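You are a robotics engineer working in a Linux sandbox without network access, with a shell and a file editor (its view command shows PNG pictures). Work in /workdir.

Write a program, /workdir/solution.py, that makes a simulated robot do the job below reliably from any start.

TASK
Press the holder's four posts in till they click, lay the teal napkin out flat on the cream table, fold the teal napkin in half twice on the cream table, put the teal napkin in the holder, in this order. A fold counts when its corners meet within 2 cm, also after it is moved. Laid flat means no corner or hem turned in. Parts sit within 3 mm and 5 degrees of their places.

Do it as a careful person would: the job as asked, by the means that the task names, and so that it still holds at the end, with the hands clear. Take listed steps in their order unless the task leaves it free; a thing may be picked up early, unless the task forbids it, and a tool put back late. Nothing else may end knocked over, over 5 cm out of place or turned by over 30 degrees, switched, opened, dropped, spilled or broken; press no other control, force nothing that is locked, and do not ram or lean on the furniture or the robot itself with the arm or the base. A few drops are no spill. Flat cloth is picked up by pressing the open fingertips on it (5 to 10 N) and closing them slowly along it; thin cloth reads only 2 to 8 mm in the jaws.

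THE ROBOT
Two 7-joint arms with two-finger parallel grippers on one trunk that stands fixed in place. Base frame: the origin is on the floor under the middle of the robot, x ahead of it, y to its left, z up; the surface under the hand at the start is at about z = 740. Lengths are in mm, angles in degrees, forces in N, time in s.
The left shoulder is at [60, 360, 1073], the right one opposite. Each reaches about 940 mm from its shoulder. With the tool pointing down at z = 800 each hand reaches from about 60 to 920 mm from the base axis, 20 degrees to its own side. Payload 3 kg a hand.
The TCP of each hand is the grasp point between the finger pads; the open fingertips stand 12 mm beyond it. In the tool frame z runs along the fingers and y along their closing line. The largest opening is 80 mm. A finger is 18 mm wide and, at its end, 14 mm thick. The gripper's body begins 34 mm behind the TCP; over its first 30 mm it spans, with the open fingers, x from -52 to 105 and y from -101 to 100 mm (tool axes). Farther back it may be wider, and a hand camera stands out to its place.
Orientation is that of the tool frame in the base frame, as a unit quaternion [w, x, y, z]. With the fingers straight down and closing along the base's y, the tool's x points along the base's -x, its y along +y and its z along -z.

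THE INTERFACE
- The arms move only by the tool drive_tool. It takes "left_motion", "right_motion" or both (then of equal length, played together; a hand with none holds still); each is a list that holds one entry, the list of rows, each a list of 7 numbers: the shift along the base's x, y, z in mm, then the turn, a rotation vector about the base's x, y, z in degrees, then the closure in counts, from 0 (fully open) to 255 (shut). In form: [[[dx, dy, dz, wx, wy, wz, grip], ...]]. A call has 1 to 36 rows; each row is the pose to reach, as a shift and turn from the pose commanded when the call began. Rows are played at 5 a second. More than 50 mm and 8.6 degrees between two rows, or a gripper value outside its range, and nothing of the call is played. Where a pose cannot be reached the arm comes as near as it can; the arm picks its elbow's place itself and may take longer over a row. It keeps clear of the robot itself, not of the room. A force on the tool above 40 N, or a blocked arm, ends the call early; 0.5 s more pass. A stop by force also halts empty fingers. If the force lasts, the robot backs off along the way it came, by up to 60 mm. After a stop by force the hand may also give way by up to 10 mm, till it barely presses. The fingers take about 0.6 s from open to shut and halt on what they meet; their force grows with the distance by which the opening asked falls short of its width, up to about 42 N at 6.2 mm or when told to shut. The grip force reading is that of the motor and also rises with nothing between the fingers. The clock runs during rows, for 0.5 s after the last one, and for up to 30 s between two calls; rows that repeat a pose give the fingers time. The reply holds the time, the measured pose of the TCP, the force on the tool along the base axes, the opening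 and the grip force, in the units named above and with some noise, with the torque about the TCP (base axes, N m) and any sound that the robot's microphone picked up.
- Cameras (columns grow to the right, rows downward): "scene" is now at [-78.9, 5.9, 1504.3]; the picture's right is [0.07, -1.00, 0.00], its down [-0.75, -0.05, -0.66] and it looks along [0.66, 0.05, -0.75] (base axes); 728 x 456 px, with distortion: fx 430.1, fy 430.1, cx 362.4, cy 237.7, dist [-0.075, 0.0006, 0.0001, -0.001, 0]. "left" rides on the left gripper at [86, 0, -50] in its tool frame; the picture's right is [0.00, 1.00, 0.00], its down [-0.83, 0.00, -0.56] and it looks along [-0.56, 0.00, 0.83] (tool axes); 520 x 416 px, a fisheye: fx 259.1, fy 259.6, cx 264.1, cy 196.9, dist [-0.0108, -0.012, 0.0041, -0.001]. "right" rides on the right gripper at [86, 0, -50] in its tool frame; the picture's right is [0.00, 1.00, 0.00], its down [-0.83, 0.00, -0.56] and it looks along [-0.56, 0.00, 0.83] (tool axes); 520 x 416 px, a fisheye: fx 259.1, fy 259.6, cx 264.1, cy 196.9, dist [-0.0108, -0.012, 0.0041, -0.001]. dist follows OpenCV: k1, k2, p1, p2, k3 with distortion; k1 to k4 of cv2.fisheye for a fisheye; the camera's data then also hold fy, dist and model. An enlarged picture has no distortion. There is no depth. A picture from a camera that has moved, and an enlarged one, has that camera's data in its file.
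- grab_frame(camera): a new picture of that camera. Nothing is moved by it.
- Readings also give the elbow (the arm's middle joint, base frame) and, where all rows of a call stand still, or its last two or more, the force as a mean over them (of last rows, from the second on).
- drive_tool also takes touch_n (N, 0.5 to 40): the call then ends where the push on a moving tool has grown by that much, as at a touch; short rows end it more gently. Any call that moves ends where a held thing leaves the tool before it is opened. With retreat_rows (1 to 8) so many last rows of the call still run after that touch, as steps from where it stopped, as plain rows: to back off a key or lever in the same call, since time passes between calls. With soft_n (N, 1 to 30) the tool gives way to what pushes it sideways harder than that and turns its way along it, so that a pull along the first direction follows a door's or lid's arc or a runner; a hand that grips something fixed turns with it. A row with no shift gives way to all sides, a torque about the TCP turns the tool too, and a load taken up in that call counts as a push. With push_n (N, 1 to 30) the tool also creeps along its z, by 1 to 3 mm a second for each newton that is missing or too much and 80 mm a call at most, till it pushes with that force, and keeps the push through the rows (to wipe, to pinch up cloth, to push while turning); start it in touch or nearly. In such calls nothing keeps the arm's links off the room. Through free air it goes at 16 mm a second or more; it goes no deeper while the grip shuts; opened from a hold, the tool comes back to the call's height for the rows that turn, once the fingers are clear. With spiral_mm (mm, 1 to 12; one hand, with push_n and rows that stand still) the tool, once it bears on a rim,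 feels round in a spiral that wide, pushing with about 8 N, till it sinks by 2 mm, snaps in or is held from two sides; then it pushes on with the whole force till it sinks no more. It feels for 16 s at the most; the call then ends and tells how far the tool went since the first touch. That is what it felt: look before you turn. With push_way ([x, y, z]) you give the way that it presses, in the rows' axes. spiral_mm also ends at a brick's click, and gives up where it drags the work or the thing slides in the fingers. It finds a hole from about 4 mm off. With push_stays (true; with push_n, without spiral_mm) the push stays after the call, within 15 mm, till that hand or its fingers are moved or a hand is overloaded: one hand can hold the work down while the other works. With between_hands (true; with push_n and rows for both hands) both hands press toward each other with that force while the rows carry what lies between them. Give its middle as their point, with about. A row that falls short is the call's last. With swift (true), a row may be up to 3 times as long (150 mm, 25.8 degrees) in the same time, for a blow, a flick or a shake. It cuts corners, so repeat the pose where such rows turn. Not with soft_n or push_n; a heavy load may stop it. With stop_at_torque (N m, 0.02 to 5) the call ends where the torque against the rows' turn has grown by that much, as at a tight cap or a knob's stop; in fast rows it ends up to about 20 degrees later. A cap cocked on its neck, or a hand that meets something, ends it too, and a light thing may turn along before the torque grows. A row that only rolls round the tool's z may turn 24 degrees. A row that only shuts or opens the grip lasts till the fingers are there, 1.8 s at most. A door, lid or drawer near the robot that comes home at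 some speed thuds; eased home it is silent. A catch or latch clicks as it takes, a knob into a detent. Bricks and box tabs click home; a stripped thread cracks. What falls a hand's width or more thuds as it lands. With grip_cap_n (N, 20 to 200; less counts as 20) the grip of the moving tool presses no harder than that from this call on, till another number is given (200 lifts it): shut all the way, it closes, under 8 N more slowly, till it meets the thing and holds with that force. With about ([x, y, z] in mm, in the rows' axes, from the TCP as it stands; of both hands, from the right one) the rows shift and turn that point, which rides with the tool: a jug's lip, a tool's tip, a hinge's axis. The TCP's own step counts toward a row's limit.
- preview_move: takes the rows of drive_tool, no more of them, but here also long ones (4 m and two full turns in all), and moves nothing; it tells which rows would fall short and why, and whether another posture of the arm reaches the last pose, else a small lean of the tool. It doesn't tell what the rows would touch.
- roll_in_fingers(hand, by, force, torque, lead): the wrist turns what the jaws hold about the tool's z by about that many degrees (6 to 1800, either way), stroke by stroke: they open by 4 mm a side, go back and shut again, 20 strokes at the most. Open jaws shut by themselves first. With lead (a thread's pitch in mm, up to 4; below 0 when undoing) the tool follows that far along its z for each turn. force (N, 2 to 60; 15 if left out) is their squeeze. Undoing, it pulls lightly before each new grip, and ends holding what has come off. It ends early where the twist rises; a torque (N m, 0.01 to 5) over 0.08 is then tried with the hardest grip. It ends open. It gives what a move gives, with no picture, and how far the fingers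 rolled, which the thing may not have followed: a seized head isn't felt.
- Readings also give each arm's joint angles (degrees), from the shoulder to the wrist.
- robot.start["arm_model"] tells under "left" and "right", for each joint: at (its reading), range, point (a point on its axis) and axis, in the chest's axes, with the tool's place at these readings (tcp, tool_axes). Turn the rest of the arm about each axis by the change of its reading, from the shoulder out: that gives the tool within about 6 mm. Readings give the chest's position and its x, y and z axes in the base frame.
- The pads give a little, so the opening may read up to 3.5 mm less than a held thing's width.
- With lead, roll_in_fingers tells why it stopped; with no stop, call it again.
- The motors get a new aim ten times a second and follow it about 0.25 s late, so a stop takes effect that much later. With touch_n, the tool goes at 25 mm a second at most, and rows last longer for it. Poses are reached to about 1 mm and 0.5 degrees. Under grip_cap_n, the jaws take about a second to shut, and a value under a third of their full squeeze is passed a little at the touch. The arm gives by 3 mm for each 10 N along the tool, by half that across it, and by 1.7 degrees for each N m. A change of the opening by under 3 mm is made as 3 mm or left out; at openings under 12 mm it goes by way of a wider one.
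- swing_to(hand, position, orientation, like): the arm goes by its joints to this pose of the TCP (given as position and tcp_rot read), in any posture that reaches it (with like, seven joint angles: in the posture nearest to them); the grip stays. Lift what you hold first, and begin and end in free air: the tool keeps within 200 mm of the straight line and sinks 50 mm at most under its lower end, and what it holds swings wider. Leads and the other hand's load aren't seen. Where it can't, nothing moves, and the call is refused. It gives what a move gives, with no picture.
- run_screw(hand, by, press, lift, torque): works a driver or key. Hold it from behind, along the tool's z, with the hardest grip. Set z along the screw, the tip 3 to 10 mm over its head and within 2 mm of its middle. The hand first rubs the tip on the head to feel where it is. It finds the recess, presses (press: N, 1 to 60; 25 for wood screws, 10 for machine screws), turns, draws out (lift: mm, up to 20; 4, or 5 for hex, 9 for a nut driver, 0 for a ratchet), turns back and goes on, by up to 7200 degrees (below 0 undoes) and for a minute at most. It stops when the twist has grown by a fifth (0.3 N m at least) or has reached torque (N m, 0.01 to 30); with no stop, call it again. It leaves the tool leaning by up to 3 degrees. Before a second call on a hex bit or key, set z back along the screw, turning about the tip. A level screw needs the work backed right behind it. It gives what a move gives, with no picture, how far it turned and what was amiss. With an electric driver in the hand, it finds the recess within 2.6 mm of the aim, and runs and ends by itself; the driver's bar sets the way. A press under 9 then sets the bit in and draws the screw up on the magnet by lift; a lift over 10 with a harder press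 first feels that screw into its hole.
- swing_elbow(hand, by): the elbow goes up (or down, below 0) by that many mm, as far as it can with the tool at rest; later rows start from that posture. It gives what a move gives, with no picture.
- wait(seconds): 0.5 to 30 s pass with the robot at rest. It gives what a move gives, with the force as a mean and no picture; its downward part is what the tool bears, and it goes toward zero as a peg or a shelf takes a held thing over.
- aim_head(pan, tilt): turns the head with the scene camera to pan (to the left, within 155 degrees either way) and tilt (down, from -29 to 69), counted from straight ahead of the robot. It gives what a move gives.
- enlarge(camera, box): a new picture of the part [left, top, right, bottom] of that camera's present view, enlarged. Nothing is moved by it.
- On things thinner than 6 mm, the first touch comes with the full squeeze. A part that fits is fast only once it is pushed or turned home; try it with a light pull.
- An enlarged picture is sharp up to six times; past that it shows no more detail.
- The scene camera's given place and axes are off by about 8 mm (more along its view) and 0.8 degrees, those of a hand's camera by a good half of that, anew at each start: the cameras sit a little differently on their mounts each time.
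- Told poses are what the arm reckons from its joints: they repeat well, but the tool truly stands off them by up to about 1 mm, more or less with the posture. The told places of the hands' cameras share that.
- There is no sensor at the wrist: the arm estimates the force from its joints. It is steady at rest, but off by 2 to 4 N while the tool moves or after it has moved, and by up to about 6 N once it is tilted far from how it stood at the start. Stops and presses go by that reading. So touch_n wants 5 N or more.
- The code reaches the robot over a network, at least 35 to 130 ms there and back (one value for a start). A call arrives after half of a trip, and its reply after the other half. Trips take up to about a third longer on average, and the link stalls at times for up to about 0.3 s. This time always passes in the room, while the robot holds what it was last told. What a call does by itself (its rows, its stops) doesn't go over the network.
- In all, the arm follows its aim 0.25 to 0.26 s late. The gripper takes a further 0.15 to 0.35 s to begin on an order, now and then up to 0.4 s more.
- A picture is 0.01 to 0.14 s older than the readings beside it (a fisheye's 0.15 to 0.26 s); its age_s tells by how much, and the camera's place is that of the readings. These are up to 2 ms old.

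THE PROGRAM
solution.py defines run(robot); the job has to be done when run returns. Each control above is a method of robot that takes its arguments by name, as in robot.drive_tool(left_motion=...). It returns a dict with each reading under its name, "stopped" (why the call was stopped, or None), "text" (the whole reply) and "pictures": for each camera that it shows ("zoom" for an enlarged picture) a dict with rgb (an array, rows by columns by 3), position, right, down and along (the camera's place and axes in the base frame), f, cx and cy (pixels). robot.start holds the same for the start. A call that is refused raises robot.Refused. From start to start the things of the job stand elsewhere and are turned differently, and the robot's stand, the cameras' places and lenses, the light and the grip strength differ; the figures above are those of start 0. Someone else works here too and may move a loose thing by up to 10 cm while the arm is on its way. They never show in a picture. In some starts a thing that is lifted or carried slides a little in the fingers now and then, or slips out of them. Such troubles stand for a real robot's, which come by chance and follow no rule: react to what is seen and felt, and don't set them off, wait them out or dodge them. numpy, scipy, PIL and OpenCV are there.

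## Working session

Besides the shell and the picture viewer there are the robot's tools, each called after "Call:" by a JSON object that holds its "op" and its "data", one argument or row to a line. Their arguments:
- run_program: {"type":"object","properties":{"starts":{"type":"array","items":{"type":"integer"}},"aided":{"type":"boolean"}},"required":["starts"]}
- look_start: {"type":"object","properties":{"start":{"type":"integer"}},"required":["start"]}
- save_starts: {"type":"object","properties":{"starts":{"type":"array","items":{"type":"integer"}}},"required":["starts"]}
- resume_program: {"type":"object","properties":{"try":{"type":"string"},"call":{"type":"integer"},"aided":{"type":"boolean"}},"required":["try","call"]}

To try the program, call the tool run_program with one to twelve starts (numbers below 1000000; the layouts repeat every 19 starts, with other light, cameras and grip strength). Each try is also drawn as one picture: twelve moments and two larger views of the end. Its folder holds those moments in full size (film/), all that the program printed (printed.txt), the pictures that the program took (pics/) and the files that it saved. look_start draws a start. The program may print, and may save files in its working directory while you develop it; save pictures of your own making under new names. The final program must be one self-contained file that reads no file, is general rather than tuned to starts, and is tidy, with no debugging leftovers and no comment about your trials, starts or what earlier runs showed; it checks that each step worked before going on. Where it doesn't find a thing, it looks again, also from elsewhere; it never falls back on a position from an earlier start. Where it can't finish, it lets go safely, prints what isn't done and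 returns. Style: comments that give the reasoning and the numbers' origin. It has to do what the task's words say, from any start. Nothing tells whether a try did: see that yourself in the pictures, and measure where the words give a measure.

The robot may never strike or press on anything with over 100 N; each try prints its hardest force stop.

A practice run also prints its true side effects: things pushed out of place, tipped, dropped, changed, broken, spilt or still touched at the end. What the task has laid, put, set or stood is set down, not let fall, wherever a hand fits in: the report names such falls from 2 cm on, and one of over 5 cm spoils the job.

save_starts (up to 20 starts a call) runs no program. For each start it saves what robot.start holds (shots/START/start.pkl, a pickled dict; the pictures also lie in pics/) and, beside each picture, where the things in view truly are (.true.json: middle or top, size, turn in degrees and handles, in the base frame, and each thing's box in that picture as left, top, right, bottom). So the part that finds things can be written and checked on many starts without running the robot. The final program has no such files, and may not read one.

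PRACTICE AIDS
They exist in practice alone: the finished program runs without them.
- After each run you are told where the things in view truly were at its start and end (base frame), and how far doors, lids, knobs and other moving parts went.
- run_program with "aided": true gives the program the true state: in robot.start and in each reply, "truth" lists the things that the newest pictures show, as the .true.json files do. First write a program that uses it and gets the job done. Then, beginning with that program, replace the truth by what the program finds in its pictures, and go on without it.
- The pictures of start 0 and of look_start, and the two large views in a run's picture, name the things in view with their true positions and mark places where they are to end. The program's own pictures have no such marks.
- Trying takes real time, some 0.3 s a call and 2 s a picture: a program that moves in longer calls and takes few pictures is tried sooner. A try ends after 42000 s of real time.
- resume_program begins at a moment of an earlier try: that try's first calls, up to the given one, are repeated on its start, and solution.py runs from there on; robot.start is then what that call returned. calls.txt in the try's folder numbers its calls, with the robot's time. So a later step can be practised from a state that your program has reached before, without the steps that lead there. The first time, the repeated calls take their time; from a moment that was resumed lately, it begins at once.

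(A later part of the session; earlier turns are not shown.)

```bash
/tmp/r.sh downl,hangl,heldl,sq,loaded
```

```text
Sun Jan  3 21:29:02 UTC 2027
133_start60
SEE strip #0 [651. 121.  31.] 373 184 fill 0.926 cell [0.0, 0.88, 0.95] area 63 C 4 | 0.51 top 756 hems 369 5 376 4 diag 372 373 z [741 742 741 741] t 648
  middle [[-183, -4], [186, -2], [190, -6], [-186, -4]]
      stop: stopped in row 5 (right hand): the held thing left the tool; the commanded pose is now the measured one {'left': <[609.4 184.4 755.4] yaw -59 lean [ 4.6 -7.3]>, 'right': <[685.6  58.  754.3] yaw 122 lean [-4.
  pinch off [ 1.9 -0.1 -0.2] [ 0.8  0.2 -0.2] F [12.3 10.8] w [2.9, 2.6] t 677.4
  @held 148 [2.9, 2.6] [[-158, 17, -28], [166, 20, -27], [169, 17, -28], [-165, 14, -28]]
  left behind 0.06
  @hang 147 [2.6, 2.6] [[-18, 13, -167], [-6, 11, -174], [-5, 14, -185], [-20, 12, -181]]
  @down 148 [2.6, 2.6] [[-167, 13, -25], [-148, 14, -27], [-166, 9, -27], [-170, 11, -27]]
SEE sq #9 [586. 153.   0.] 192 178 fill 0.941 cell [0.0, 0.0, 0.91] area 32 C 4 | 0.26 top 767 hems 19 19 4 4 diag 5 22 z [743 741 741 741] t 706
  ##F2 max 22 [[0, 0, 3], [19, 1, 1], [1, -4, 1], [-3, -2, 1]] t 705.8
misfit 1.684921417057561
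SEE fetched #10 [586. 153.   0.] 192 178 fill 0.94 cell [0.0, 0.0, 0.91] area 32 C 4 | 0.26 top 767 hems 19 19 4 4 diag 5 22 z [743 741 741 741] t 754
  middle [[-178, 0], [-160, 1], [-178, -4], [-182, -2]]
  pinch off [ 1.7 -0.2  0.1] [ 0.9  0.3 -0. ] F [4.4 5.5] w [2.6, 3.8] t 774.5
  @held 148 [2.6, 3.8] [[-152, 21, -32], [-140, 21, -34], [-156, 16, -34], [-157, 19, -34]]
  left behind 0.0
  @hang 148 [2.6, 3.8] [[-4, 15, -173], [3, 9, -179], [3, 10, -185], [-1, 8, -183]]
  fling 2.1 [ 498.6 -125. ] [1, 0]
  @down 148 [2.6, 3.8] [[-155, 22, -27], [-139, 22, -28], [-151, 21, -28], [-156, 18, -28]]
SEE loaded #19 [ 610. -129.   -1.] 195 178 fill 0.927 cell [0.0, 0.0, 0.93] area 32 C 4 | 0.25 top 782 hems 15 12 6 4 diag 3 17 z [760 759 759 759] t 801
  ##L max 17 [[0, 0, 20], [15, 0, 19], [3, 1, 19], [-2, -3, 19]] t 801.3
True [-73.  -89.8] [122.1  88.8] 1799011719.22758
```

View /workdir/v/a.png

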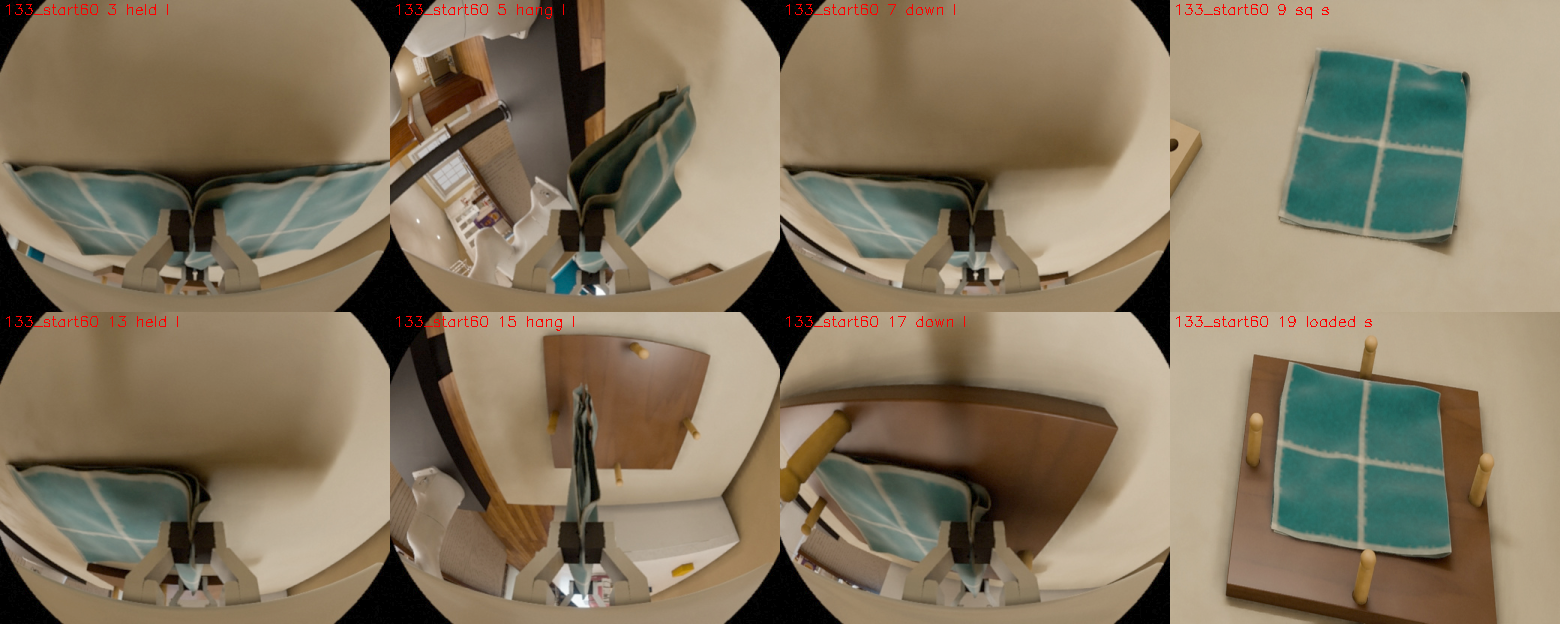

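```bash
cd /workdir; sed -i 's/for hand, depth in (("left", 20), ("right", 168))}/for hand, depth in zip(HANDS, CREASE_HOLDS)}/; s/^LAYER = 0.67 /CREASE_HOLDS = (20.0, 168.0)        # how far from the hems of a strip the hands hold it\nLAYER = 0.67 /' src/f_cloth.py
cat >> src/z48.py <<'E'
def steps(n,tag,marks,end,first=0):
    H=n.hands; hold=Hold(H.poses())
    for i,(b,z,l) in enumerate(marks):
        H.carry([hold.poses(end-[b,0],TOUCH_Z+z,0,l)],90)
        if i>=first: rel(n,f'{tag} {b} {z} {l}')
    keep(n.room,'q',n.rig.look('left'),'left')
E
/tmp/mk.sh 121_start60 z48.py <<'E'
def run(robot):
    global CREASE_HOLDS
    room=Room(robot); restore(room); n=Napkin(room); o=n.see('strip'); CREASE_HOLDS=(12,168)
    to_hang(n,o); rel(n,'hang'); keep(n.room,'q',n.rig.look('left'),'left'); end=np.array([655.,160])
    steps(n,'A',((245, 170, -40), (145, 110, -32), (90,70,-30),(60, 70, -30), (45,42,-30), (38, 20, -22), (36, 16, 0),(10,16,0)),end,1)
    steps(n,'B',((120, 150, 0), (100,120,0),(50,70,0),(30, 70, 0), (15,42,0), (8, 16, 0)),end)
    steps(n,'C',((120, 120, -40), (20,45,-40),(-5, 22, -30), (-25,10,-18), (-45, 4, -10)),end,1)
E
```

```text
2766 lines
```

Call:
{"op": "resume_program", "data": {
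  "try": "121_start60",
  "call": 391,
  "aided": true
}}

```text
start 60: the program ran to its end; ended at 714 s after 57 calls; force stops 0; side effects: nh napkin is still touched; picture: runs/134_start60/film.png
truly, at the start (base frame, mm): napkin holder middle [489.0, -147.0, 749.0], turned 110.0 degrees; beech post middle [389.0, 413.0, 778.0], turned -105.0 degrees; beech post middle [437.0, 400.0, 778.0], turned -105.0 degrees; beech post middle [486.0, 388.0, 778.0], turned -105.0 degrees; beech post middle [534.0, 375.0, 778.0], turned -105.0 degrees; teal napkin middle [570.0, 210.0, 763.0], its own corners [[502.0, 184.0, 741.0], [620.0, 111.0, 742.0], [523.0, 213.0, 777.0], [482.0, 322.0, 741.0]], 18% lying open; cream table top [620.0, 70.0, 740.0], turned -90.0 degrees; holder top [489.0, -147.0, 758.0], turned 110.0 degrees; drilled block middle [462.0, 394.0, 749.0], turned -105.0 degrees
truly, at the end (base frame, mm): napkin holder middle [740.0, -284.0, 749.0], turned 85.0 degrees; beech post middle [751.0, -163.0, 779.0], turned -160.0 degrees; teal napkin middle [608.0, 109.0, 747.0], its own corners [[533.0, 237.0, 741.0], [529.0, 225.0, 741.0], [537.0, 143.0, 741.0], [488.0, 7.0, 743.0]], 32% lying open; cream table top [620.0, 70.0, 740.0], turned -90.0 degrees; drilled block middle [461.0, 395.0, 749.0], turned -104.0 degrees
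truly, parts that move: drink can ring pull turns from 0 (shut) to 100 (open) degrees: -0 at the start, -0 to -0 on the way, -0 at the end
```

```bash
/tmp/r.sh q
```

```text
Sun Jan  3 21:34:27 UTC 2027
134_start60
SEE strip #0 [651. 121.  31.] 373 184 fill 0.926 cell [0.0, 0.88, 0.95] area 63 C 4 | 0.51 top 756 hems 369 5 376 4 diag 372 373 z [741 742 741 741] t 648
  middle [[-182, -4], [187, -2], [190, -6], [-186, -4]]
  pinch off [ 1.7  0.1 -0.1] [ 1.   0.1 -0.1] F [10.2 12.6] w [1.9, 2.6] t 672.9
  @held 156 [1.9, 2.6] [[-161, 6, -27], [169, 7, -27], [179, 0, -28], [-174, 0, -27]]
  left behind 0.29
  @hang max 207 [1.9, 2.6] [[-22, 3, -172], [-15, -4, -183], [55, -93, -212], [-30, -200, -211]]
  @A 145 110 -32 max 210 [1.9, 2.6] [[-114, 10, -121], [-102, -8, -121], [-43, -82, -121], [-131, -199, -121]]
  @A 90 70 -30 max 215 [1.9, 2.6] [[-143, 11, -81], [-139, -6, -81], [-89, -84, -81], [-186, -200, -78]]
  @A 60 70 -30 max 226 [1.9, 2.6] [[-143, 11, -81], [-148, -5, -81], [-100, -85, -81], [-211, -204, -78]]
  @A 45 42 -30 max 223 [1.9, 2.6] [[-157, 9, -53], [-163, -6, -53], [-114, -85, -53], [-221, -205, -50]]
  @A 38 20 -22 max 223 [1.9, 2.6] [[-163, 8, -31], [-169, -6, -31], [-121, -86, -31], [-225, -206, -28]]
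  @A 36 16 0 max 223 [1.9, 2.6] [[-161, 7, -28], [-166, -8, -28], [-120, -87, -28], [-219, -209, -25]]
  @A 10 16 0 max 227 [1.9, 2.6] [[-162, 7, -27], [-168, -8, -27], [-127, -88, -27], [-217, -213, -24]]
  @B 120 150 0 max 231 [1.9, 2.2] [[-52, 8, -160], [-57, -7, -160], [-17, -87, -160], [-109, -216, -157]]
  @B 100 120 0 max 231 [1.9, 2.2] [[-72, 8, -132], [-76, -6, -132], [-37, -87, -132], [-129, -216, -128]]
  @B 50 70 0 max 230 [1.9, 2.2] [[-120, 8, -81], [-124, -6, -81], [-87, -87, -81], [-179, -214, -78]]
  @B 30 70 0 max 231 [1.9, 2.6] [[-138, 8, -81], [-142, -6, -81], [-107, -88, -81], [-196, -216, -78]]
  @B 15 42 0 max 231 [1.9, 2.6] [[-150, 10, -53], [-154, -4, -53], [-121, -86, -53], [-211, -213, -50]]
  @B 8 16 0 max 232 [1.9, 2.6] [[-159, 9, -27], [-163, -5, -27], [-130, -87, -27], [-214, -216, -24]]
  @C 20 45 -40 max 233 [1.9, 2.6] [[-148, 8, -56], [-152, -6, -56], [-118, -88, -56], [-203, -218, -53]]
  @C -5 22 -30 max 232 [1.9, 2.6] [[-166, 9, -33], [-170, -4, -33], [-141, -86, -33], [-223, -216, -30]]
  @C -25 10 -18 max 234 [1.9, 2.6] [[-166, 6, -22], [-170, -6, -22], [-149, -89, -22], [-218, -222, -18]]
  @C -45 4 -10 max 234 [1.9, 2.6] [[-166, -2, -14], [-170, -14, -14], [-162, -96, -14], [-211, -232, -12]]
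```

View /workdir/v/a.png

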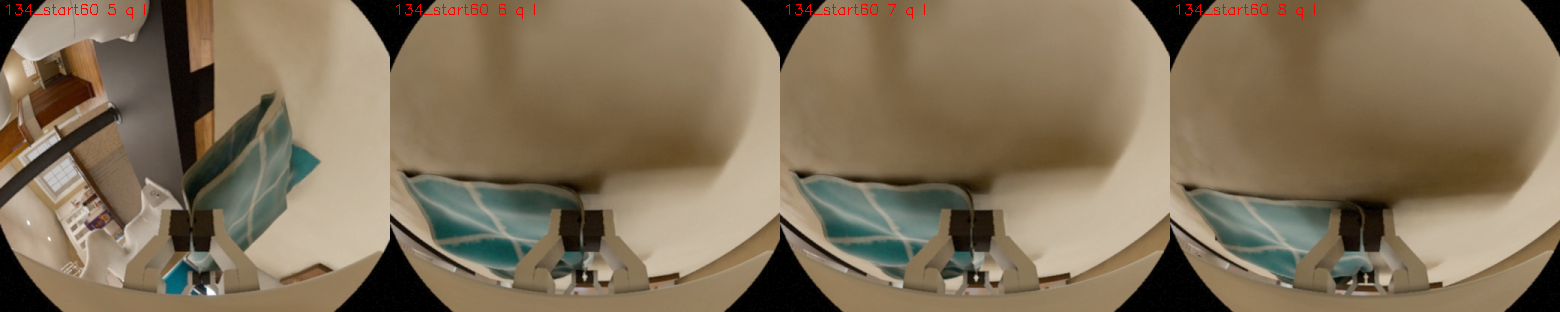

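```bash
cd /workdir; /tmp/mk.sh 121_start60 z48.py <<'E'
def run(robot):
    global CREASE_HOLDS, LAYERS_PUSH
    room=Room(robot); restore(room); n=Napkin(room); o=n.see('strip'); CREASE_HOLDS=(27,171); LAYERS_PUSH=15
    to_hang(n,o); rel(n,'hang'); keep(n.room,'q',n.rig.look('left'),'left'); end=np.array([655.,160])
    steps(n,'A',((245, 170, -40), (145, 110, -32), (90,70,-30),(60, 70, -30), (45,42,-30), (38, 20, -22), (36, 16, 0),(10,16,0)),end,1)
    steps(n,'B',((120, 150, 0), (100,120,0),(50,70,0),(30, 70, 0), (15,42,0), (8, 16, 0)),end)
    steps(n,'C',((120, 120, -40), (20,45,-40),(-5, 22, -30), (-25,10,-18), (-45, 4, -10)),end,1)
E
```

```text
2766 lines
```

Call:
{"op": "resume_program", "data": {
  "try": "121_start60",
  "call": 391,
  "aided": true
}}

```text
start 60: the program ran to its end; ended at 717 s after 57 calls; force stops 0; side effects: nh napkin is still touched; picture: runs/135_start60/film.png
truly, at the start (base frame, mm): napkin holder middle [489.0, -147.0, 749.0], turned 110.0 degrees; beech post middle [389.0, 413.0, 778.0], turned -105.0 degrees; beech post middle [437.0, 400.0, 778.0], turned -105.0 degrees; beech post middle [486.0, 388.0, 778.0], turned -105.0 degrees; beech post middle [534.0, 375.0, 778.0], turned -105.0 degrees; teal napkin middle [570.0, 210.0, 763.0], its own corners [[502.0, 184.0, 741.0], [620.0, 111.0, 742.0], [523.0, 213.0, 777.0], [482.0, 322.0, 741.0]], 18% lying open; cream table top [620.0, 70.0, 740.0], turned -90.0 degrees; holder top [489.0, -147.0, 758.0], turned 110.0 degrees; drilled block middle [462.0, 394.0, 749.0], turned -105.0 degrees
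truly, at the end (base frame, mm): napkin holder middle [740.0, -284.0, 749.0], turned 85.0 degrees; beech post middle [751.0, -163.0, 779.0], turned -160.0 degrees; teal napkin middle [612.0, 132.0, 747.0], its own corners [[533.0, 243.0, 742.0], [533.0, 237.0, 741.0], [551.0, 129.0, 741.0], [486.0, 116.0, 752.0]], 28% lying open; cream table top [620.0, 70.0, 740.0], turned -90.0 degrees; holder top [740.0, -284.0, 758.0], turned 85.0 degrees; drilled block middle [461.0, 395.0, 749.0], turned -104.0 degrees
truly, parts that move: drink can ring pull turns from 0 (shut) to 100 (open) degrees: -0 at the start, -0 to -0 on the way, -0 at the end
```

```bash
/tmp/r.sh q
```

```text
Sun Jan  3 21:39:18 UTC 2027
135_start60
SEE strip #0 [651. 121.  31.] 373 184 fill 0.926 cell [0.0, 0.88, 0.95] area 63 C 4 | 0.51 top 756 hems 369 5 376 4 diag 372 373 z [741 742 741 741] t 648
  middle [[-182, -4], [187, -2], [190, -6], [-186, -4]]
  pinch off [1.8 0.  0. ] [0.8 0.4 0. ] F [15.4 14.2] w [1.9, 3.2] t 675.4
  @held 144 [1.9, 3.2] [[-162, 21, -24], [167, 23, -24], [181, 14, -25], [-175, 11, -23]]
  left behind 0.31
  @hang max 146 [1.9, 3.2] [[-13, 19, -171], [-14, 13, -182], [42, -110, -212], [-3, -96, -212]]
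  @A 145 110 -32 max 145 [1.9, 3.2] [[-114, 27, -121], [-91, 19, -121], [-48, -103, -121], [-100, -96, -121]]
  @A 90 70 -30 max 131 [1.9, 3.2] [[-150, 24, -81], [-137, 19, -81], [-95, -95, -81], [-146, -98, -81]]
  @A 60 70 -30 max 126 [1.9, 3.2] [[-149, 26, -81], [-138, 21, -81], [-101, -91, -81], [-161, -90, -81]]
  @A 45 42 -30 max 123 [1.9, 3.2] [[-162, 23, -53], [-151, 21, -53], [-115, -91, -53], [-172, -88, -53]]
  @A 38 20 -22 max 121 [1.9, 3.2] [[-169, 21, -30], [-158, 21, -30], [-122, -91, -30], [-178, -88, -30]]
  @A 36 16 0 max 119 [1.9, 3.2] [[-166, 15, -28], [-157, 17, -28], [-120, -95, -28], [-180, -92, -27]]
  @A 10 16 0 max 125 [1.9, 3.2] [[-168, 15, -26], [-161, 16, -26], [-126, -96, -26], [-206, -101, -16]]
  @B 120 150 0 max 126 [1.9, 3.2] [[-61, 19, -161], [-45, 14, -161], [-15, -98, -161], [-101, -91, -152]]
  @B 100 120 0 max 126 [1.9, 3.2] [[-83, 20, -131], [-61, 15, -131], [-37, -97, -131], [-122, -89, -123]]
  @B 50 70 0 max 128 [1.9, 3.2] [[-134, 18, -81], [-110, 15, -81], [-86, -98, -81], [-173, -95, -71]]
  @B 30 70 0 max 129 [1.9, 3.2] [[-146, 19, -81], [-128, 16, -81], [-106, -96, -81], [-191, -96, -70]]
  @B 15 42 0 max 129 [1.9, 3.2] [[-159, 18, -54], [-142, 15, -54], [-121, -97, -54], [-203, -98, -43]]
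  @B 8 16 0 max 129 [1.9, 3.2] [[-166, 19, -27], [-149, 17, -27], [-128, -95, -27], [-209, -97, -16]]
  @C 20 45 -40 max 133 [1.9, 3.2] [[-159, 22, -56], [-137, 17, -56], [-116, -95, -56], [-206, -95, -43]]
  @C -5 22 -30 max 128 [1.9, 3.2] [[-167, 21, -33], [-158, 16, -33], [-139, -96, -33], [-214, -98, -22]]
  @C -25 10 -18 max 134 [1.9, 3.2] [[-169, 17, -20], [-167, 11, -21], [-148, -98, -21], [-217, -107, -10]]
  @C -45 4 -10 max 136 [1.9, 3.5] [[-167, 13, -15], [-167, 7, -16], [-149, -101, -16], [-214, -114, -5]]
```

View /workdir/v/a.png

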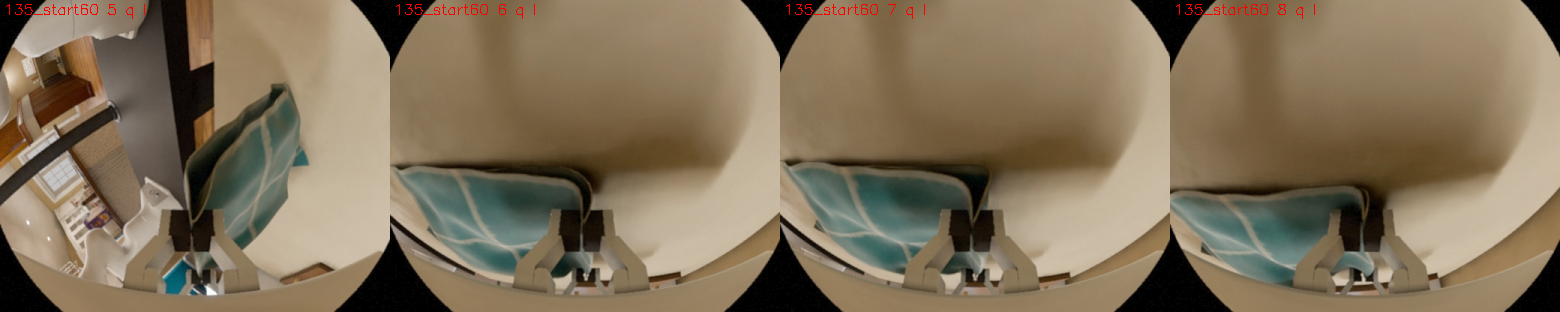

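```bash
cd /workdir; grep -n "LAYERS_PUSH\|62" bak/c17/f_cloth.py bak/c17/g_napkin.py | head; for r in runs/121_*; do echo == $r; grep -A6 "^  middle" $r/log.txt | grep "middle\|pinch\|@held\|behind\|@hang" | sed 's/<.*> off/off/' | cut -c1-150 | head -5; done
```

```text
bak/c17/f_cloth.py:5:LAYERS_PUSH = 22.0          # a lower layer is only dragged by the one on it, and needs more to buckle
bak/c17/g_napkin.py:374:            marks = [*FLING[:3] + [lead(hold), hang], (NAPKIN / 2 + 38, NAPKIN / 2 - 62)]
bak/c17/g_napkin.py:401:        pinches = {hand: Pinch(rim - depth * line, angle + 90, 62.0, tilts=(6, 9, 12, 15), tilt=9, push=LAYERS_PUSH)
== runs/121_start39
  middle [[-184, -15], [-190, -14], [187, 1], [187, -1]]
  pinch off [ 2.2 -0.2 -0. ] [ 1.7  0.1 -0.3] F [22.  22.5] w [11.7, 7.8] t 898.0
  @held 148 [11.7, 7.8] [[-158, 5, -21], [-166, 1, -22], [164, 22, -22], [160, 20, -13]]
  left behind left 0.3
  middle [[-177, -9], [-187, -15], [186, -3], [182, -7]]
== runs/121_start53
== runs/121_start57
  middle [[-183, -4], [-189, -8], [188, 0], [184, 5]]
  pinch off [ 1.9  0.1 -0.1] [1.2 0.1 0. ] F [23.8 20.5] w [4.0, 4.3] t 680.1
  @held 148 [4.0, 4.3] [[-149, 20, -23], [-157, 14, -23], [159, 22, -23], [155, 24, -21]]
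  left behind left 0.08
  @hang 148 [4.0, 4.0] [[-27, -3, -167], [-24, -21, -182], [-13, 14, -180], [-14, 18, -174]]
== runs/121_start59
  middle [[188, 5], [-188, -9], [-181, -13], [191, 2]]
  pinch off [ 2.  -0.2 -0. ] [ 2.3  0.3 -0.2] F [21.8 21.6] w [2.7, 9.8] t 901.0
  @held 149 [2.7, 9.8] [[168, 21, -23], [-166, 12, -24], [-152, 20, -24], [167, 19, -22]]
  left behind left 0.21
  middle [[180, -4], [-176, -11], [-159, -3], [179, -5]]
== runs/121_start60
  middle [[-179, -3], [190, -1], [193, -6], [-183, -4]]
  pinch off [ 1.9 -0.1  0.2] [ 0.7  0.3 -0.4] F [21.6 22.4] w [9.9, 2.6] t 668.6
  @held 148 [9.9, 2.6] [[-156, 7, -21], [165, 22, -21], [168, 19, -22], [-163, 3, -21]]
  left behind left 0.07
  middle [[-172, -5], [183, -6], [186, -10], [-180, -10]]
== runs/121_start61
== runs/121_start63
== runs/121_start64
  middle [[-181, -11], [191, -5], [187, -1], [-188, -6]]
  pinch off [3.2 0.2 0. ] [ 1.6  0.3 -0.3] F [21.  21.9] w [11.2, 2.8] t 629.7
  @held 148 [11.2, 2.8] [[-154, 6, -23], [167, 9, -24], [167, 12, -25], [-163, 5, -22]]
  left behind left 0.12
  middle [[-174, -15], [185, -5], [185, -1], [-184, -18]]
== runs/121_start66
  middle [[-182, -8], [-186, -10], [191, -1], [191, 1]]
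  pinch off [ 1.7  0.1 -0.1] [ 1.5 -0.  -0.3] F [22.3 19.6] w [8.6, 2.3] t 706.8
  @held 149 [8.6, 2.3] [[-151, 29, -20], [-159, 8, -22], [169, 2, -22], [167, 8, -22]]
  left behind left 0.41
  @hang 148 [8.6, 2.3] [[-17, 19, -163], [-18, -14, -183], [-14, -5, -186], [-2, 9, -177]]
== runs/121_start67
  middle [[-183, -12], [187, 1], [186, 1], [-192, -9]]
  pinch off [1.7 0.3 0.3] [ 2.1  0.3 -0. ] F [23.5 22.2] w [3.1, 8.8] t 1233.2
  @held 145 [3.1, 8.8] [[-151, 25, -19], [169, 19, -21], [169, 23, -22], [-168, 4, -19]]
  left behind left 0.18
  @hang 145 [2.9, 8.8] [[-22, 27, -157], [12, 16, -178], [5, 18, -184], [-35, -2, -179]]
== runs/121_start69
  middle [[144, -28], [-181, -10], [-184, -5], [194, -4]]
  pinch off [ 1.8 -0.1 -0.1] [ 1.9  0.4 -0.1] F [23.4 21.8] w [10.6, 4.8] t 1126.2
  @held 149 [10.6, 4.8] [[122, 1, -17], [-154, 10, -22], [-158, 14, -23], [170, 17, -23]]
  left behind left 0.16
  middle [[140, -17], [-175, -7], [-179, -3], [188, 0]]
== runs/121_start71
```

```bash
cd /workdir; /tmp/mk.sh 121_start60 z48.py <<'E'
def run(robot):
    room=Room(robot); restore(room); n=Napkin(room)
    ptrial(n,8,22,48,first=True,off=-2,insets=(27,171),stages=squeeze(0))
    ptrial(n,13,22,48,insets=(12,168),stages=squeeze(0))
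    ptrial(n,3,22,48,insets=(27,171),stages=squeeze(0))
E
```

```text
2764 lines
```

Call:
{"op": "resume_program", "data": {
  "try": "121_start60",
  "call": 391,
  "aided": true
}}

```text
start 60: the program ran to its end; ended at 723 s after 42 calls; force stops 0; side effects: none; picture: runs/136_start60/film.png
truly, at the start (base frame, mm): napkin holder middle [489.0, -147.0, 749.0], turned 110.0 degrees; beech post middle [389.0, 413.0, 778.0], turned -105.0 degrees; beech post middle [437.0, 400.0, 778.0], turned -105.0 degrees; beech post middle [486.0, 388.0, 778.0], turned -105.0 degrees; beech post middle [534.0, 375.0, 778.0], turned -105.0 degrees; teal napkin middle [570.0, 210.0, 763.0], its own corners [[502.0, 184.0, 741.0], [620.0, 111.0, 742.0], [523.0, 213.0, 777.0], [482.0, 322.0, 741.0]], 18% lying open; cream table top [620.0, 70.0, 740.0], turned -90.0 degrees; holder top [489.0, -147.0, 758.0], turned 110.0 degrees; drilled block middle [462.0, 394.0, 749.0], turned -105.0 degrees
truly, at the end (base frame, mm): napkin holder middle [740.0, -284.0, 749.0], turned 85.0 degrees; beech post middle [730.0, -406.0, 779.0], turned -170.0 degrees; beech post middle [751.0, -163.0, 779.0], turned -160.0 degrees; beech post middle [619.0, -274.0, 779.0], turned -174.0 degrees; beech post middle [862.0, -294.0, 779.0], turned -155.0 degrees; teal napkin middle [651.0, 125.0, 743.0], its own corners [[462.0, 115.0, 742.0], [737.0, 289.0, 741.0], [757.0, 289.0, 741.0], [460.0, 107.0, 741.0]], 47% lying open; cream table top [620.0, 70.0, 740.0], turned -90.0 degrees; holder top [740.0, -284.0, 758.0], turned 85.0 degrees; drilled block middle [461.0, 395.0, 749.0], turned -104.0 degrees
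truly, parts that move: drink can ring pull turns from 0 (shut) to 100 (open) degrees: -0 at the start, -0 to -0 on the way, -0 at the end
```

```bash
/tmp/r.sh p 3
```

```text
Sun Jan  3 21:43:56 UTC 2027
136_start60
   end 0 cap None [8.0, 7.0] [6.1, 7.2] 668.9
T k8 push 22 jaws 48 rows 10 off -2 [1.9, 2.6] [29.2, 40.7] shut [[22, -3], [-18, -2], [-7, -8], [13, -13]] up [[19, -2], [-18, -2], [-7, -8], [9, -12]]
      stop: stopped in row 5 (right hand): the held thing left the tool; the commanded pose is now the measured one {'left': <[674.2 225.2 755.2] yaw -58 lean [ 4.8 -7.7]>, 'right': <[728.8  80.  754.2] yaw 121 lean [-4.
   end 0 cap None [11.8, 6.1] [24.0, 0.8] 693.0
T k13 push 22 jaws 48 rows 10 off 0.0 [10.2, 2.2] [40.6, 41.3] shut [[15, -2], [-19, -1], [-17, 1], [19, 2]] up [[15, -2], [-23, 1], [-19, 4], [19, 2]]
   end 0 cap None [8.6, 7.4] [15.2, 9.8] 715.2
T k3 push 22 jaws 48 rows 10 off 0.0 [1.9, 2.6] [41.1, 41.3] shut [[20, -2], [4, 1], [3, 1], [22, -2]] up [[9, -3], [4, 1], [3, 1], [4, -5]]
```

View /workdir/v/a.png

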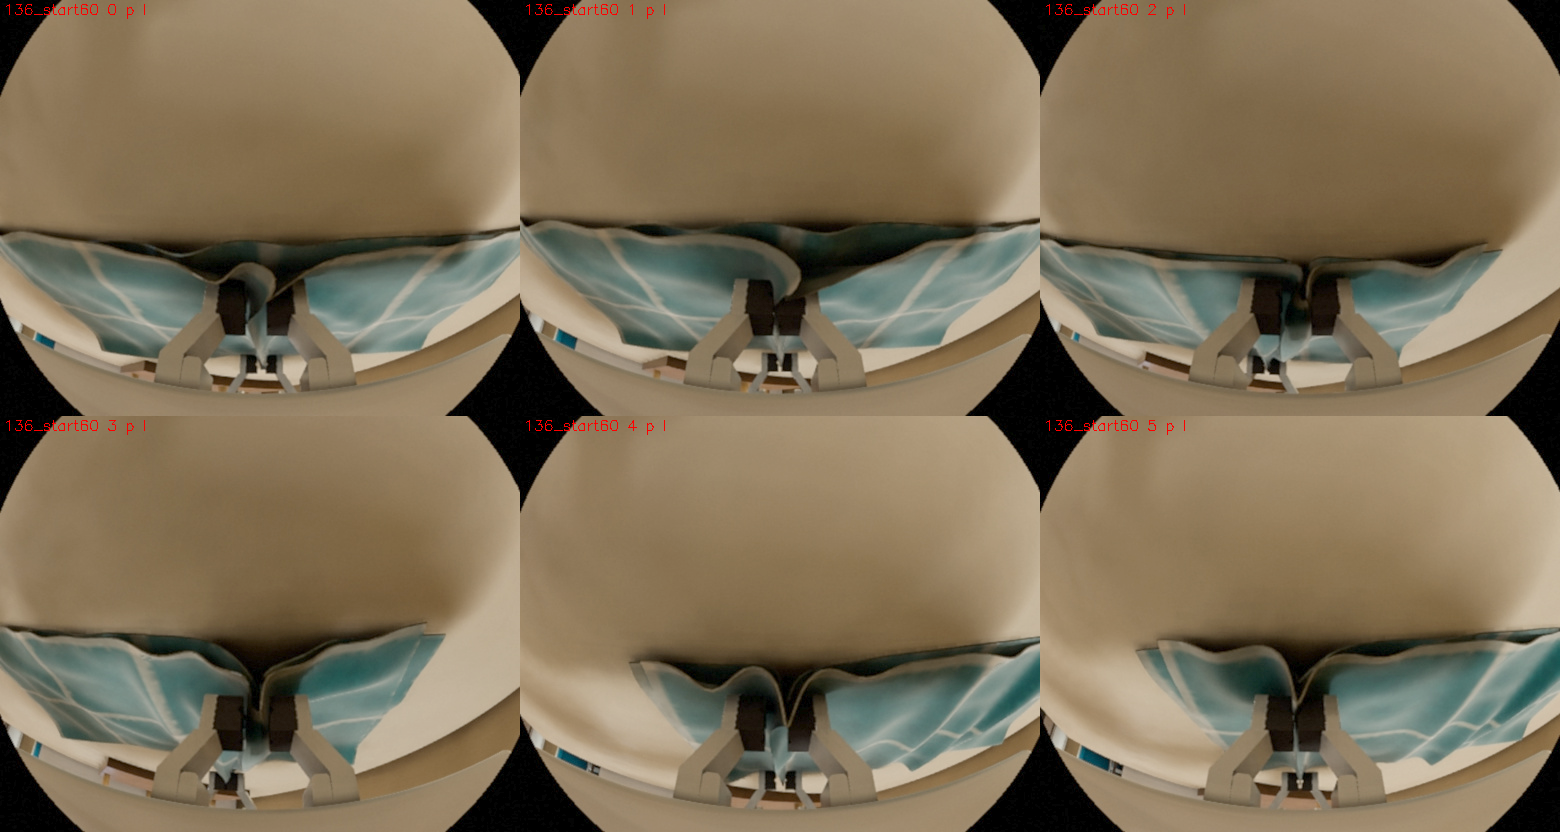

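```bash
cd /workdir; cat >> src/z48.py <<'E'
def two(mid,lift=1.5):
    def f(H,rig,jaws,push):
        rig.set_jaws(HANDS,mid,rows=5,rest=1); z=[rig.pose(h).p[2] for h in HANDS]; F=[rig.force(h)[2] for h in HANDS]
        H.shift((0.45*push+lift)*UP,speed=15); log('   mid',[rig.width(h) for h in HANDS],F,[round(rig.pose(h).p[2]-a,1) for h,a in zip(HANDS,z)],[rig.force(h)[2] for h in HANDS])
        rig.set_jaws(HANDS,0.0,rows=5,rest=3)
    return f
E
/tmp/mk.sh 121_start60 z48.py <<'E'
def run(robot):
    room=Room(robot); restore(room); n=Napkin(room)
    ptrial(n,8,14,58,first=True,off=-2,insets=(27,171),stages=two(32))
    ptrial(n,13,14,58,insets=(12,168),stages=two(32))
    ptrial(n,3,14,58,insets=(20,168),stages=two(32))
E
```

```text
2770 lines
```

Call:
{"op": "resume_program", "data": {
  "try": "121_start60",
  "call": 391,
  "aided": true
}}

```text
start 60: the program ran to its end; ended at 738 s after 48 calls; force stops 0; side effects: none; picture: runs/137_start60/film.png
truly, at the start (base frame, mm): napkin holder middle [489.0, -147.0, 749.0], turned 110.0 degrees; beech post middle [389.0, 413.0, 778.0], turned -105.0 degrees; beech post middle [437.0, 400.0, 778.0], turned -105.0 degrees; beech post middle [486.0, 388.0, 778.0], turned -105.0 degrees; beech post middle [534.0, 375.0, 778.0], turned -105.0 degrees; teal napkin middle [570.0, 210.0, 763.0], its own corners [[502.0, 184.0, 741.0], [620.0, 111.0, 742.0], [523.0, 213.0, 777.0], [482.0, 322.0, 741.0]], 18% lying open; cream table top [620.0, 70.0, 740.0], turned -90.0 degrees; holder top [489.0, -147.0, 758.0], turned 110.0 degrees; drilled block middle [462.0, 394.0, 749.0], turned -105.0 degrees
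truly, at the end (base frame, mm): napkin holder middle [740.0, -284.0, 749.0], turned 85.0 degrees; beech post middle [730.0, -406.0, 779.0], turned -170.0 degrees; beech post middle [751.0, -163.0, 779.0], turned -160.0 degrees; beech post middle [619.0, -274.0, 779.0], turned -174.0 degrees; beech post middle [862.0, -294.0, 779.0], turned -155.0 degrees; teal napkin middle [636.0, 110.0, 743.0], its own corners [[449.0, 127.0, 743.0], [746.0, 270.0, 742.0], [754.0, 271.0, 741.0], [439.0, 111.0, 744.0]], 49% lying open; cream table top [620.0, 70.0, 740.0], turned -90.0 degrees; holder top [740.0, -284.0, 758.0], turned 85.0 degrees; drilled block middle [461.0, 395.0, 749.0], turned -104.0 degrees
truly, parts that move: drink can ring pull turns from 0 (shut) to 100 (open) degrees: -0 at the start, -0 to -0 on the way, -0 at the end
```

```bash
/tmp/r.sh p 6
```

```text
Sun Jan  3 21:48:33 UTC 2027
137_start60
   mid [30.4, 31.0] [np.float64(12.4), np.float64(13.2)] [np.float64(1.2), np.float64(0.1)] [np.float64(0.4), np.float64(2.9)]
T k8 push 14 jaws 58 rows 10 off -2 [1.9, 2.6] [40.9, 41.0] shut [[14, -7], [-15, -3], [-12, -6], [13, -11]] up [[18, -4], [-17, -1], [-12, -6], [13, -11]]
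   mid [32.0, 31.7] [np.float64(11.3), np.float64(14.2)] [np.float64(2.4), np.float64(0.1)] [np.float64(-1.0), np.float64(3.8)]
T k13 push 14 jaws 58 rows 10 off 0.0 [2.6, 2.6] [41.1, 41.1] shut [[24, 9], [-30, 3], [-18, 3], [18, 5]] up [[25, 9], [-36, 5], [-24, 6], [19, 5]]
   mid [31.0, 30.4] [np.float64(14.6), np.float64(12.3)] [np.float64(2.0), np.float64(0.6)] [np.float64(-0.8), np.float64(1.0)]
T k3 push 14 jaws 58 rows 10 off 0.0 [9.0, 2.6] [41.1, 41.0] shut [[21, 3], [-11, -13], [-11, -13], [17, 5]] up [[29, 6], [-12, -15], [-12, -15], [22, 7]]
```

View /workdir/v/a.png

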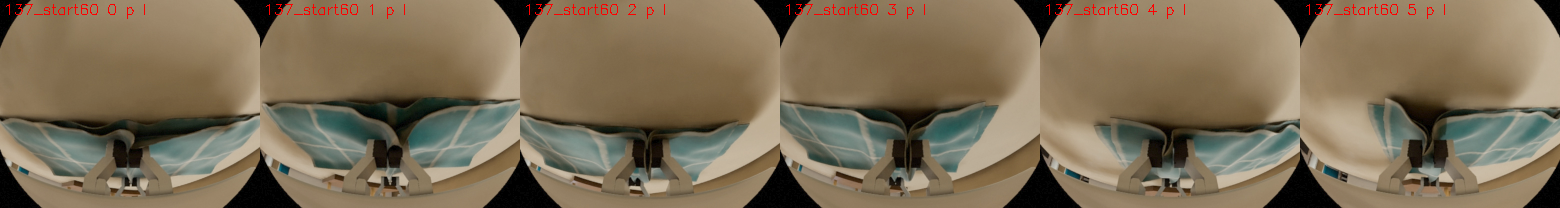

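```bash
cd /workdir; python3 - <<'E'
p='src/f_cloth.py'; s=open(p).read()
s=s.replace("""        self.work_jaws(0.0, {h: pinch.sweep for h, pinch in pinches.items()}, push)
""","""            self.rig.set_jaws(poses, 0.0, rows=7)["stopped"] and self.rig.set_jaws(poses, 0.0)
        else:
            self.work_jaws(0.0, {h: pinch.sweep for h, pinch in pinches.items()}, push)
""")
l=[x for x in s.splitlines(True) if x.startswith("        off = [np.r_")][0]
s=s.replace(l,"").replace("        if push > PINCH_PUSH:   # in two",l+"        if push > PINCH_PUSH:   # in two")
open(p,'w').write(s)
E
/tmp/mk.sh 121_start60 z48.py <<'E'
def run(robot):
    room=Room(robot); restore(room); n=Napkin(room); o=n.see('strip')
    to_hang(n,o); rel(n,'hang'); keep(n.room,'q',n.rig.look('left'),'left'); end=np.array([655.,160])
    steps(n,'C',((245,170,-40),(145,110,-40),(75,48,-40),(50,26,-29),(30,12,-19),(0,4,-10),(-25,4,-10)),end,1)
    steps(n,'B',((60, 120, 0),(-10, 60, 0), (-25, 16, 0),(-40,16,0)),end)
E
```

```text
2772 lines
```

Call:
{"op": "resume_program", "data": {
  "try": "121_start60",
  "call": 391,
  "aided": true
}}

```text
start 60: the program ran to its end; ended at 702 s after 42 calls; force stops 1, the hardest at 52 N; side effects: nh napkin is still touched; picture: runs/138_start60/film.png
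truly, at the start (base frame, mm): napkin holder middle [489.0, -147.0, 749.0], turned 110.0 degrees; beech post middle [389.0, 413.0, 778.0], turned -105.0 degrees; beech post middle [437.0, 400.0, 778.0], turned -105.0 degrees; beech post middle [486.0, 388.0, 778.0], turned -105.0 degrees; beech post middle [534.0, 375.0, 778.0], turned -105.0 degrees; teal napkin middle [570.0, 210.0, 763.0], its own corners [[502.0, 184.0, 741.0], [620.0, 111.0, 742.0], [523.0, 213.0, 777.0], [482.0, 322.0, 741.0]], 18% lying open; cream table top [620.0, 70.0, 740.0], turned -90.0 degrees; holder top [489.0, -147.0, 758.0], turned 110.0 degrees; drilled block middle [462.0, 394.0, 749.0], turned -105.0 degrees
truly, at the end (base frame, mm): napkin holder middle [740.0, -284.0, 749.0], turned 85.0 degrees; beech post middle [751.0, -163.0, 779.0], turned -160.0 degrees; beech post middle [619.0, -274.0, 779.0], turned -174.0 degrees; teal napkin middle [616.0, 153.0, 744.0], its own corners [[531.0, 241.0, 743.0], [526.0, 235.0, 741.0], [515.0, 229.0, 742.0], [516.0, 227.0, 745.0]], 25% lying open; cream table top [620.0, 70.0, 740.0], turned -90.0 degrees; drilled block middle [461.0, 395.0, 749.0], turned -104.0 degrees
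truly, parts that move: drink can ring pull turns from 0 (shut) to 100 (open) degrees: -0 at the start, -0 to -0 on the way, -0 at the end
```

```bash
/tmp/r.sh q 4
```

```text
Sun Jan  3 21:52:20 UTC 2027
138_start60
SEE strip #0 [651. 121.  31.] 373 184 fill 0.926 cell [0.0, 0.88, 0.95] area 63 C 4 | 0.51 top 756 hems 369 5 376 4 diag 372 373 z [741 742 741 741] t 648
  middle [[-182, -4], [187, -2], [190, -6], [-186, -4]]
  pinch off [2.  0.2 0. ] [ 0.8  0.3 -0. ] F [7.6 6.8] w [2.2, 1.9] t 674.0
  @held 148 [2.2, 1.9] [[-157, 19, -27], [167, 20, -27], [170, 16, -28], [-164, 15, -28]]
  left behind 0.01
  @hang max 25 [2.2, 1.9] [[-20, 19, -167], [-14, 12, -180], [-12, 10, -189], [-23, 9, -183]]
  @C 145 110 -40 max 18 [2.2, 1.9] [[-116, 18, -120], [-100, 13, -121], [-113, 9, -121], [-118, 9, -121]]
  @C 75 48 -40 max 17 [2.2, 1.9] [[-161, 18, -56], [-152, 15, -58], [-164, 11, -58], [-168, 10, -57]]
  @C 50 26 -29 max 17 [2.2, 1.9] [[-167, 17, -34], [-160, 14, -38], [-172, 9, -38], [-176, 8, -36]]
  @C 30 12 -19 max 14 [2.2, 1.9] [[-168, 17, -22], [-165, 14, -24], [-176, 9, -24], [-178, 8, -22]]
  @C 0 4 -10 max 13 [3.2, 1.9] [[-169, 17, -16], [-168, 16, -19], [-179, 12, -18], [-179, 9, -17]]
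      stop: stopped in row 3 (left hand): the force on the tool passed its limit at 52 N (the readings are from after the  {'left': <[668.  233.4 755.4] yaw -89 lean [-5.8 -8.8]>, 'right': <[670.4  85.9 756.2] yaw 91 lea
  short {'left': <[668.  233.4 755.4] yaw -89 lean [-5.8 -8.8]>, 'right': <[670.4  85.9 756.2] yaw 91 lean [-5.3  8.7]>} []
  @C -25 4 -10 max 21 [1.9, 1.9] [[-168, 14, -13], [-173, 8, -15], [-184, 3, -14], [-184, 1, -11]]
  @B 60 120 0 max 21 [1.9, 1.9] [[-80, 15, -128], [-85, 10, -130], [-96, 4, -129], [-96, 2, -127]]
  @B -10 60 0 max 21 [1.9, 1.9] [[-140, 13, -69], [-145, 7, -71], [-156, 0, -70], [-156, -2, -67]]
  @B -25 16 0 max 21 [1.9, 1.9] [[-155, 14, -25], [-160, 8, -27], [-171, 2, -26], [-171, 0, -24]]
  @B -40 16 0 max 21 [1.9, 1.9] [[-164, 7, -25], [-169, 1, -27], [-180, -5, -26], [-179, -7, -24]]
```

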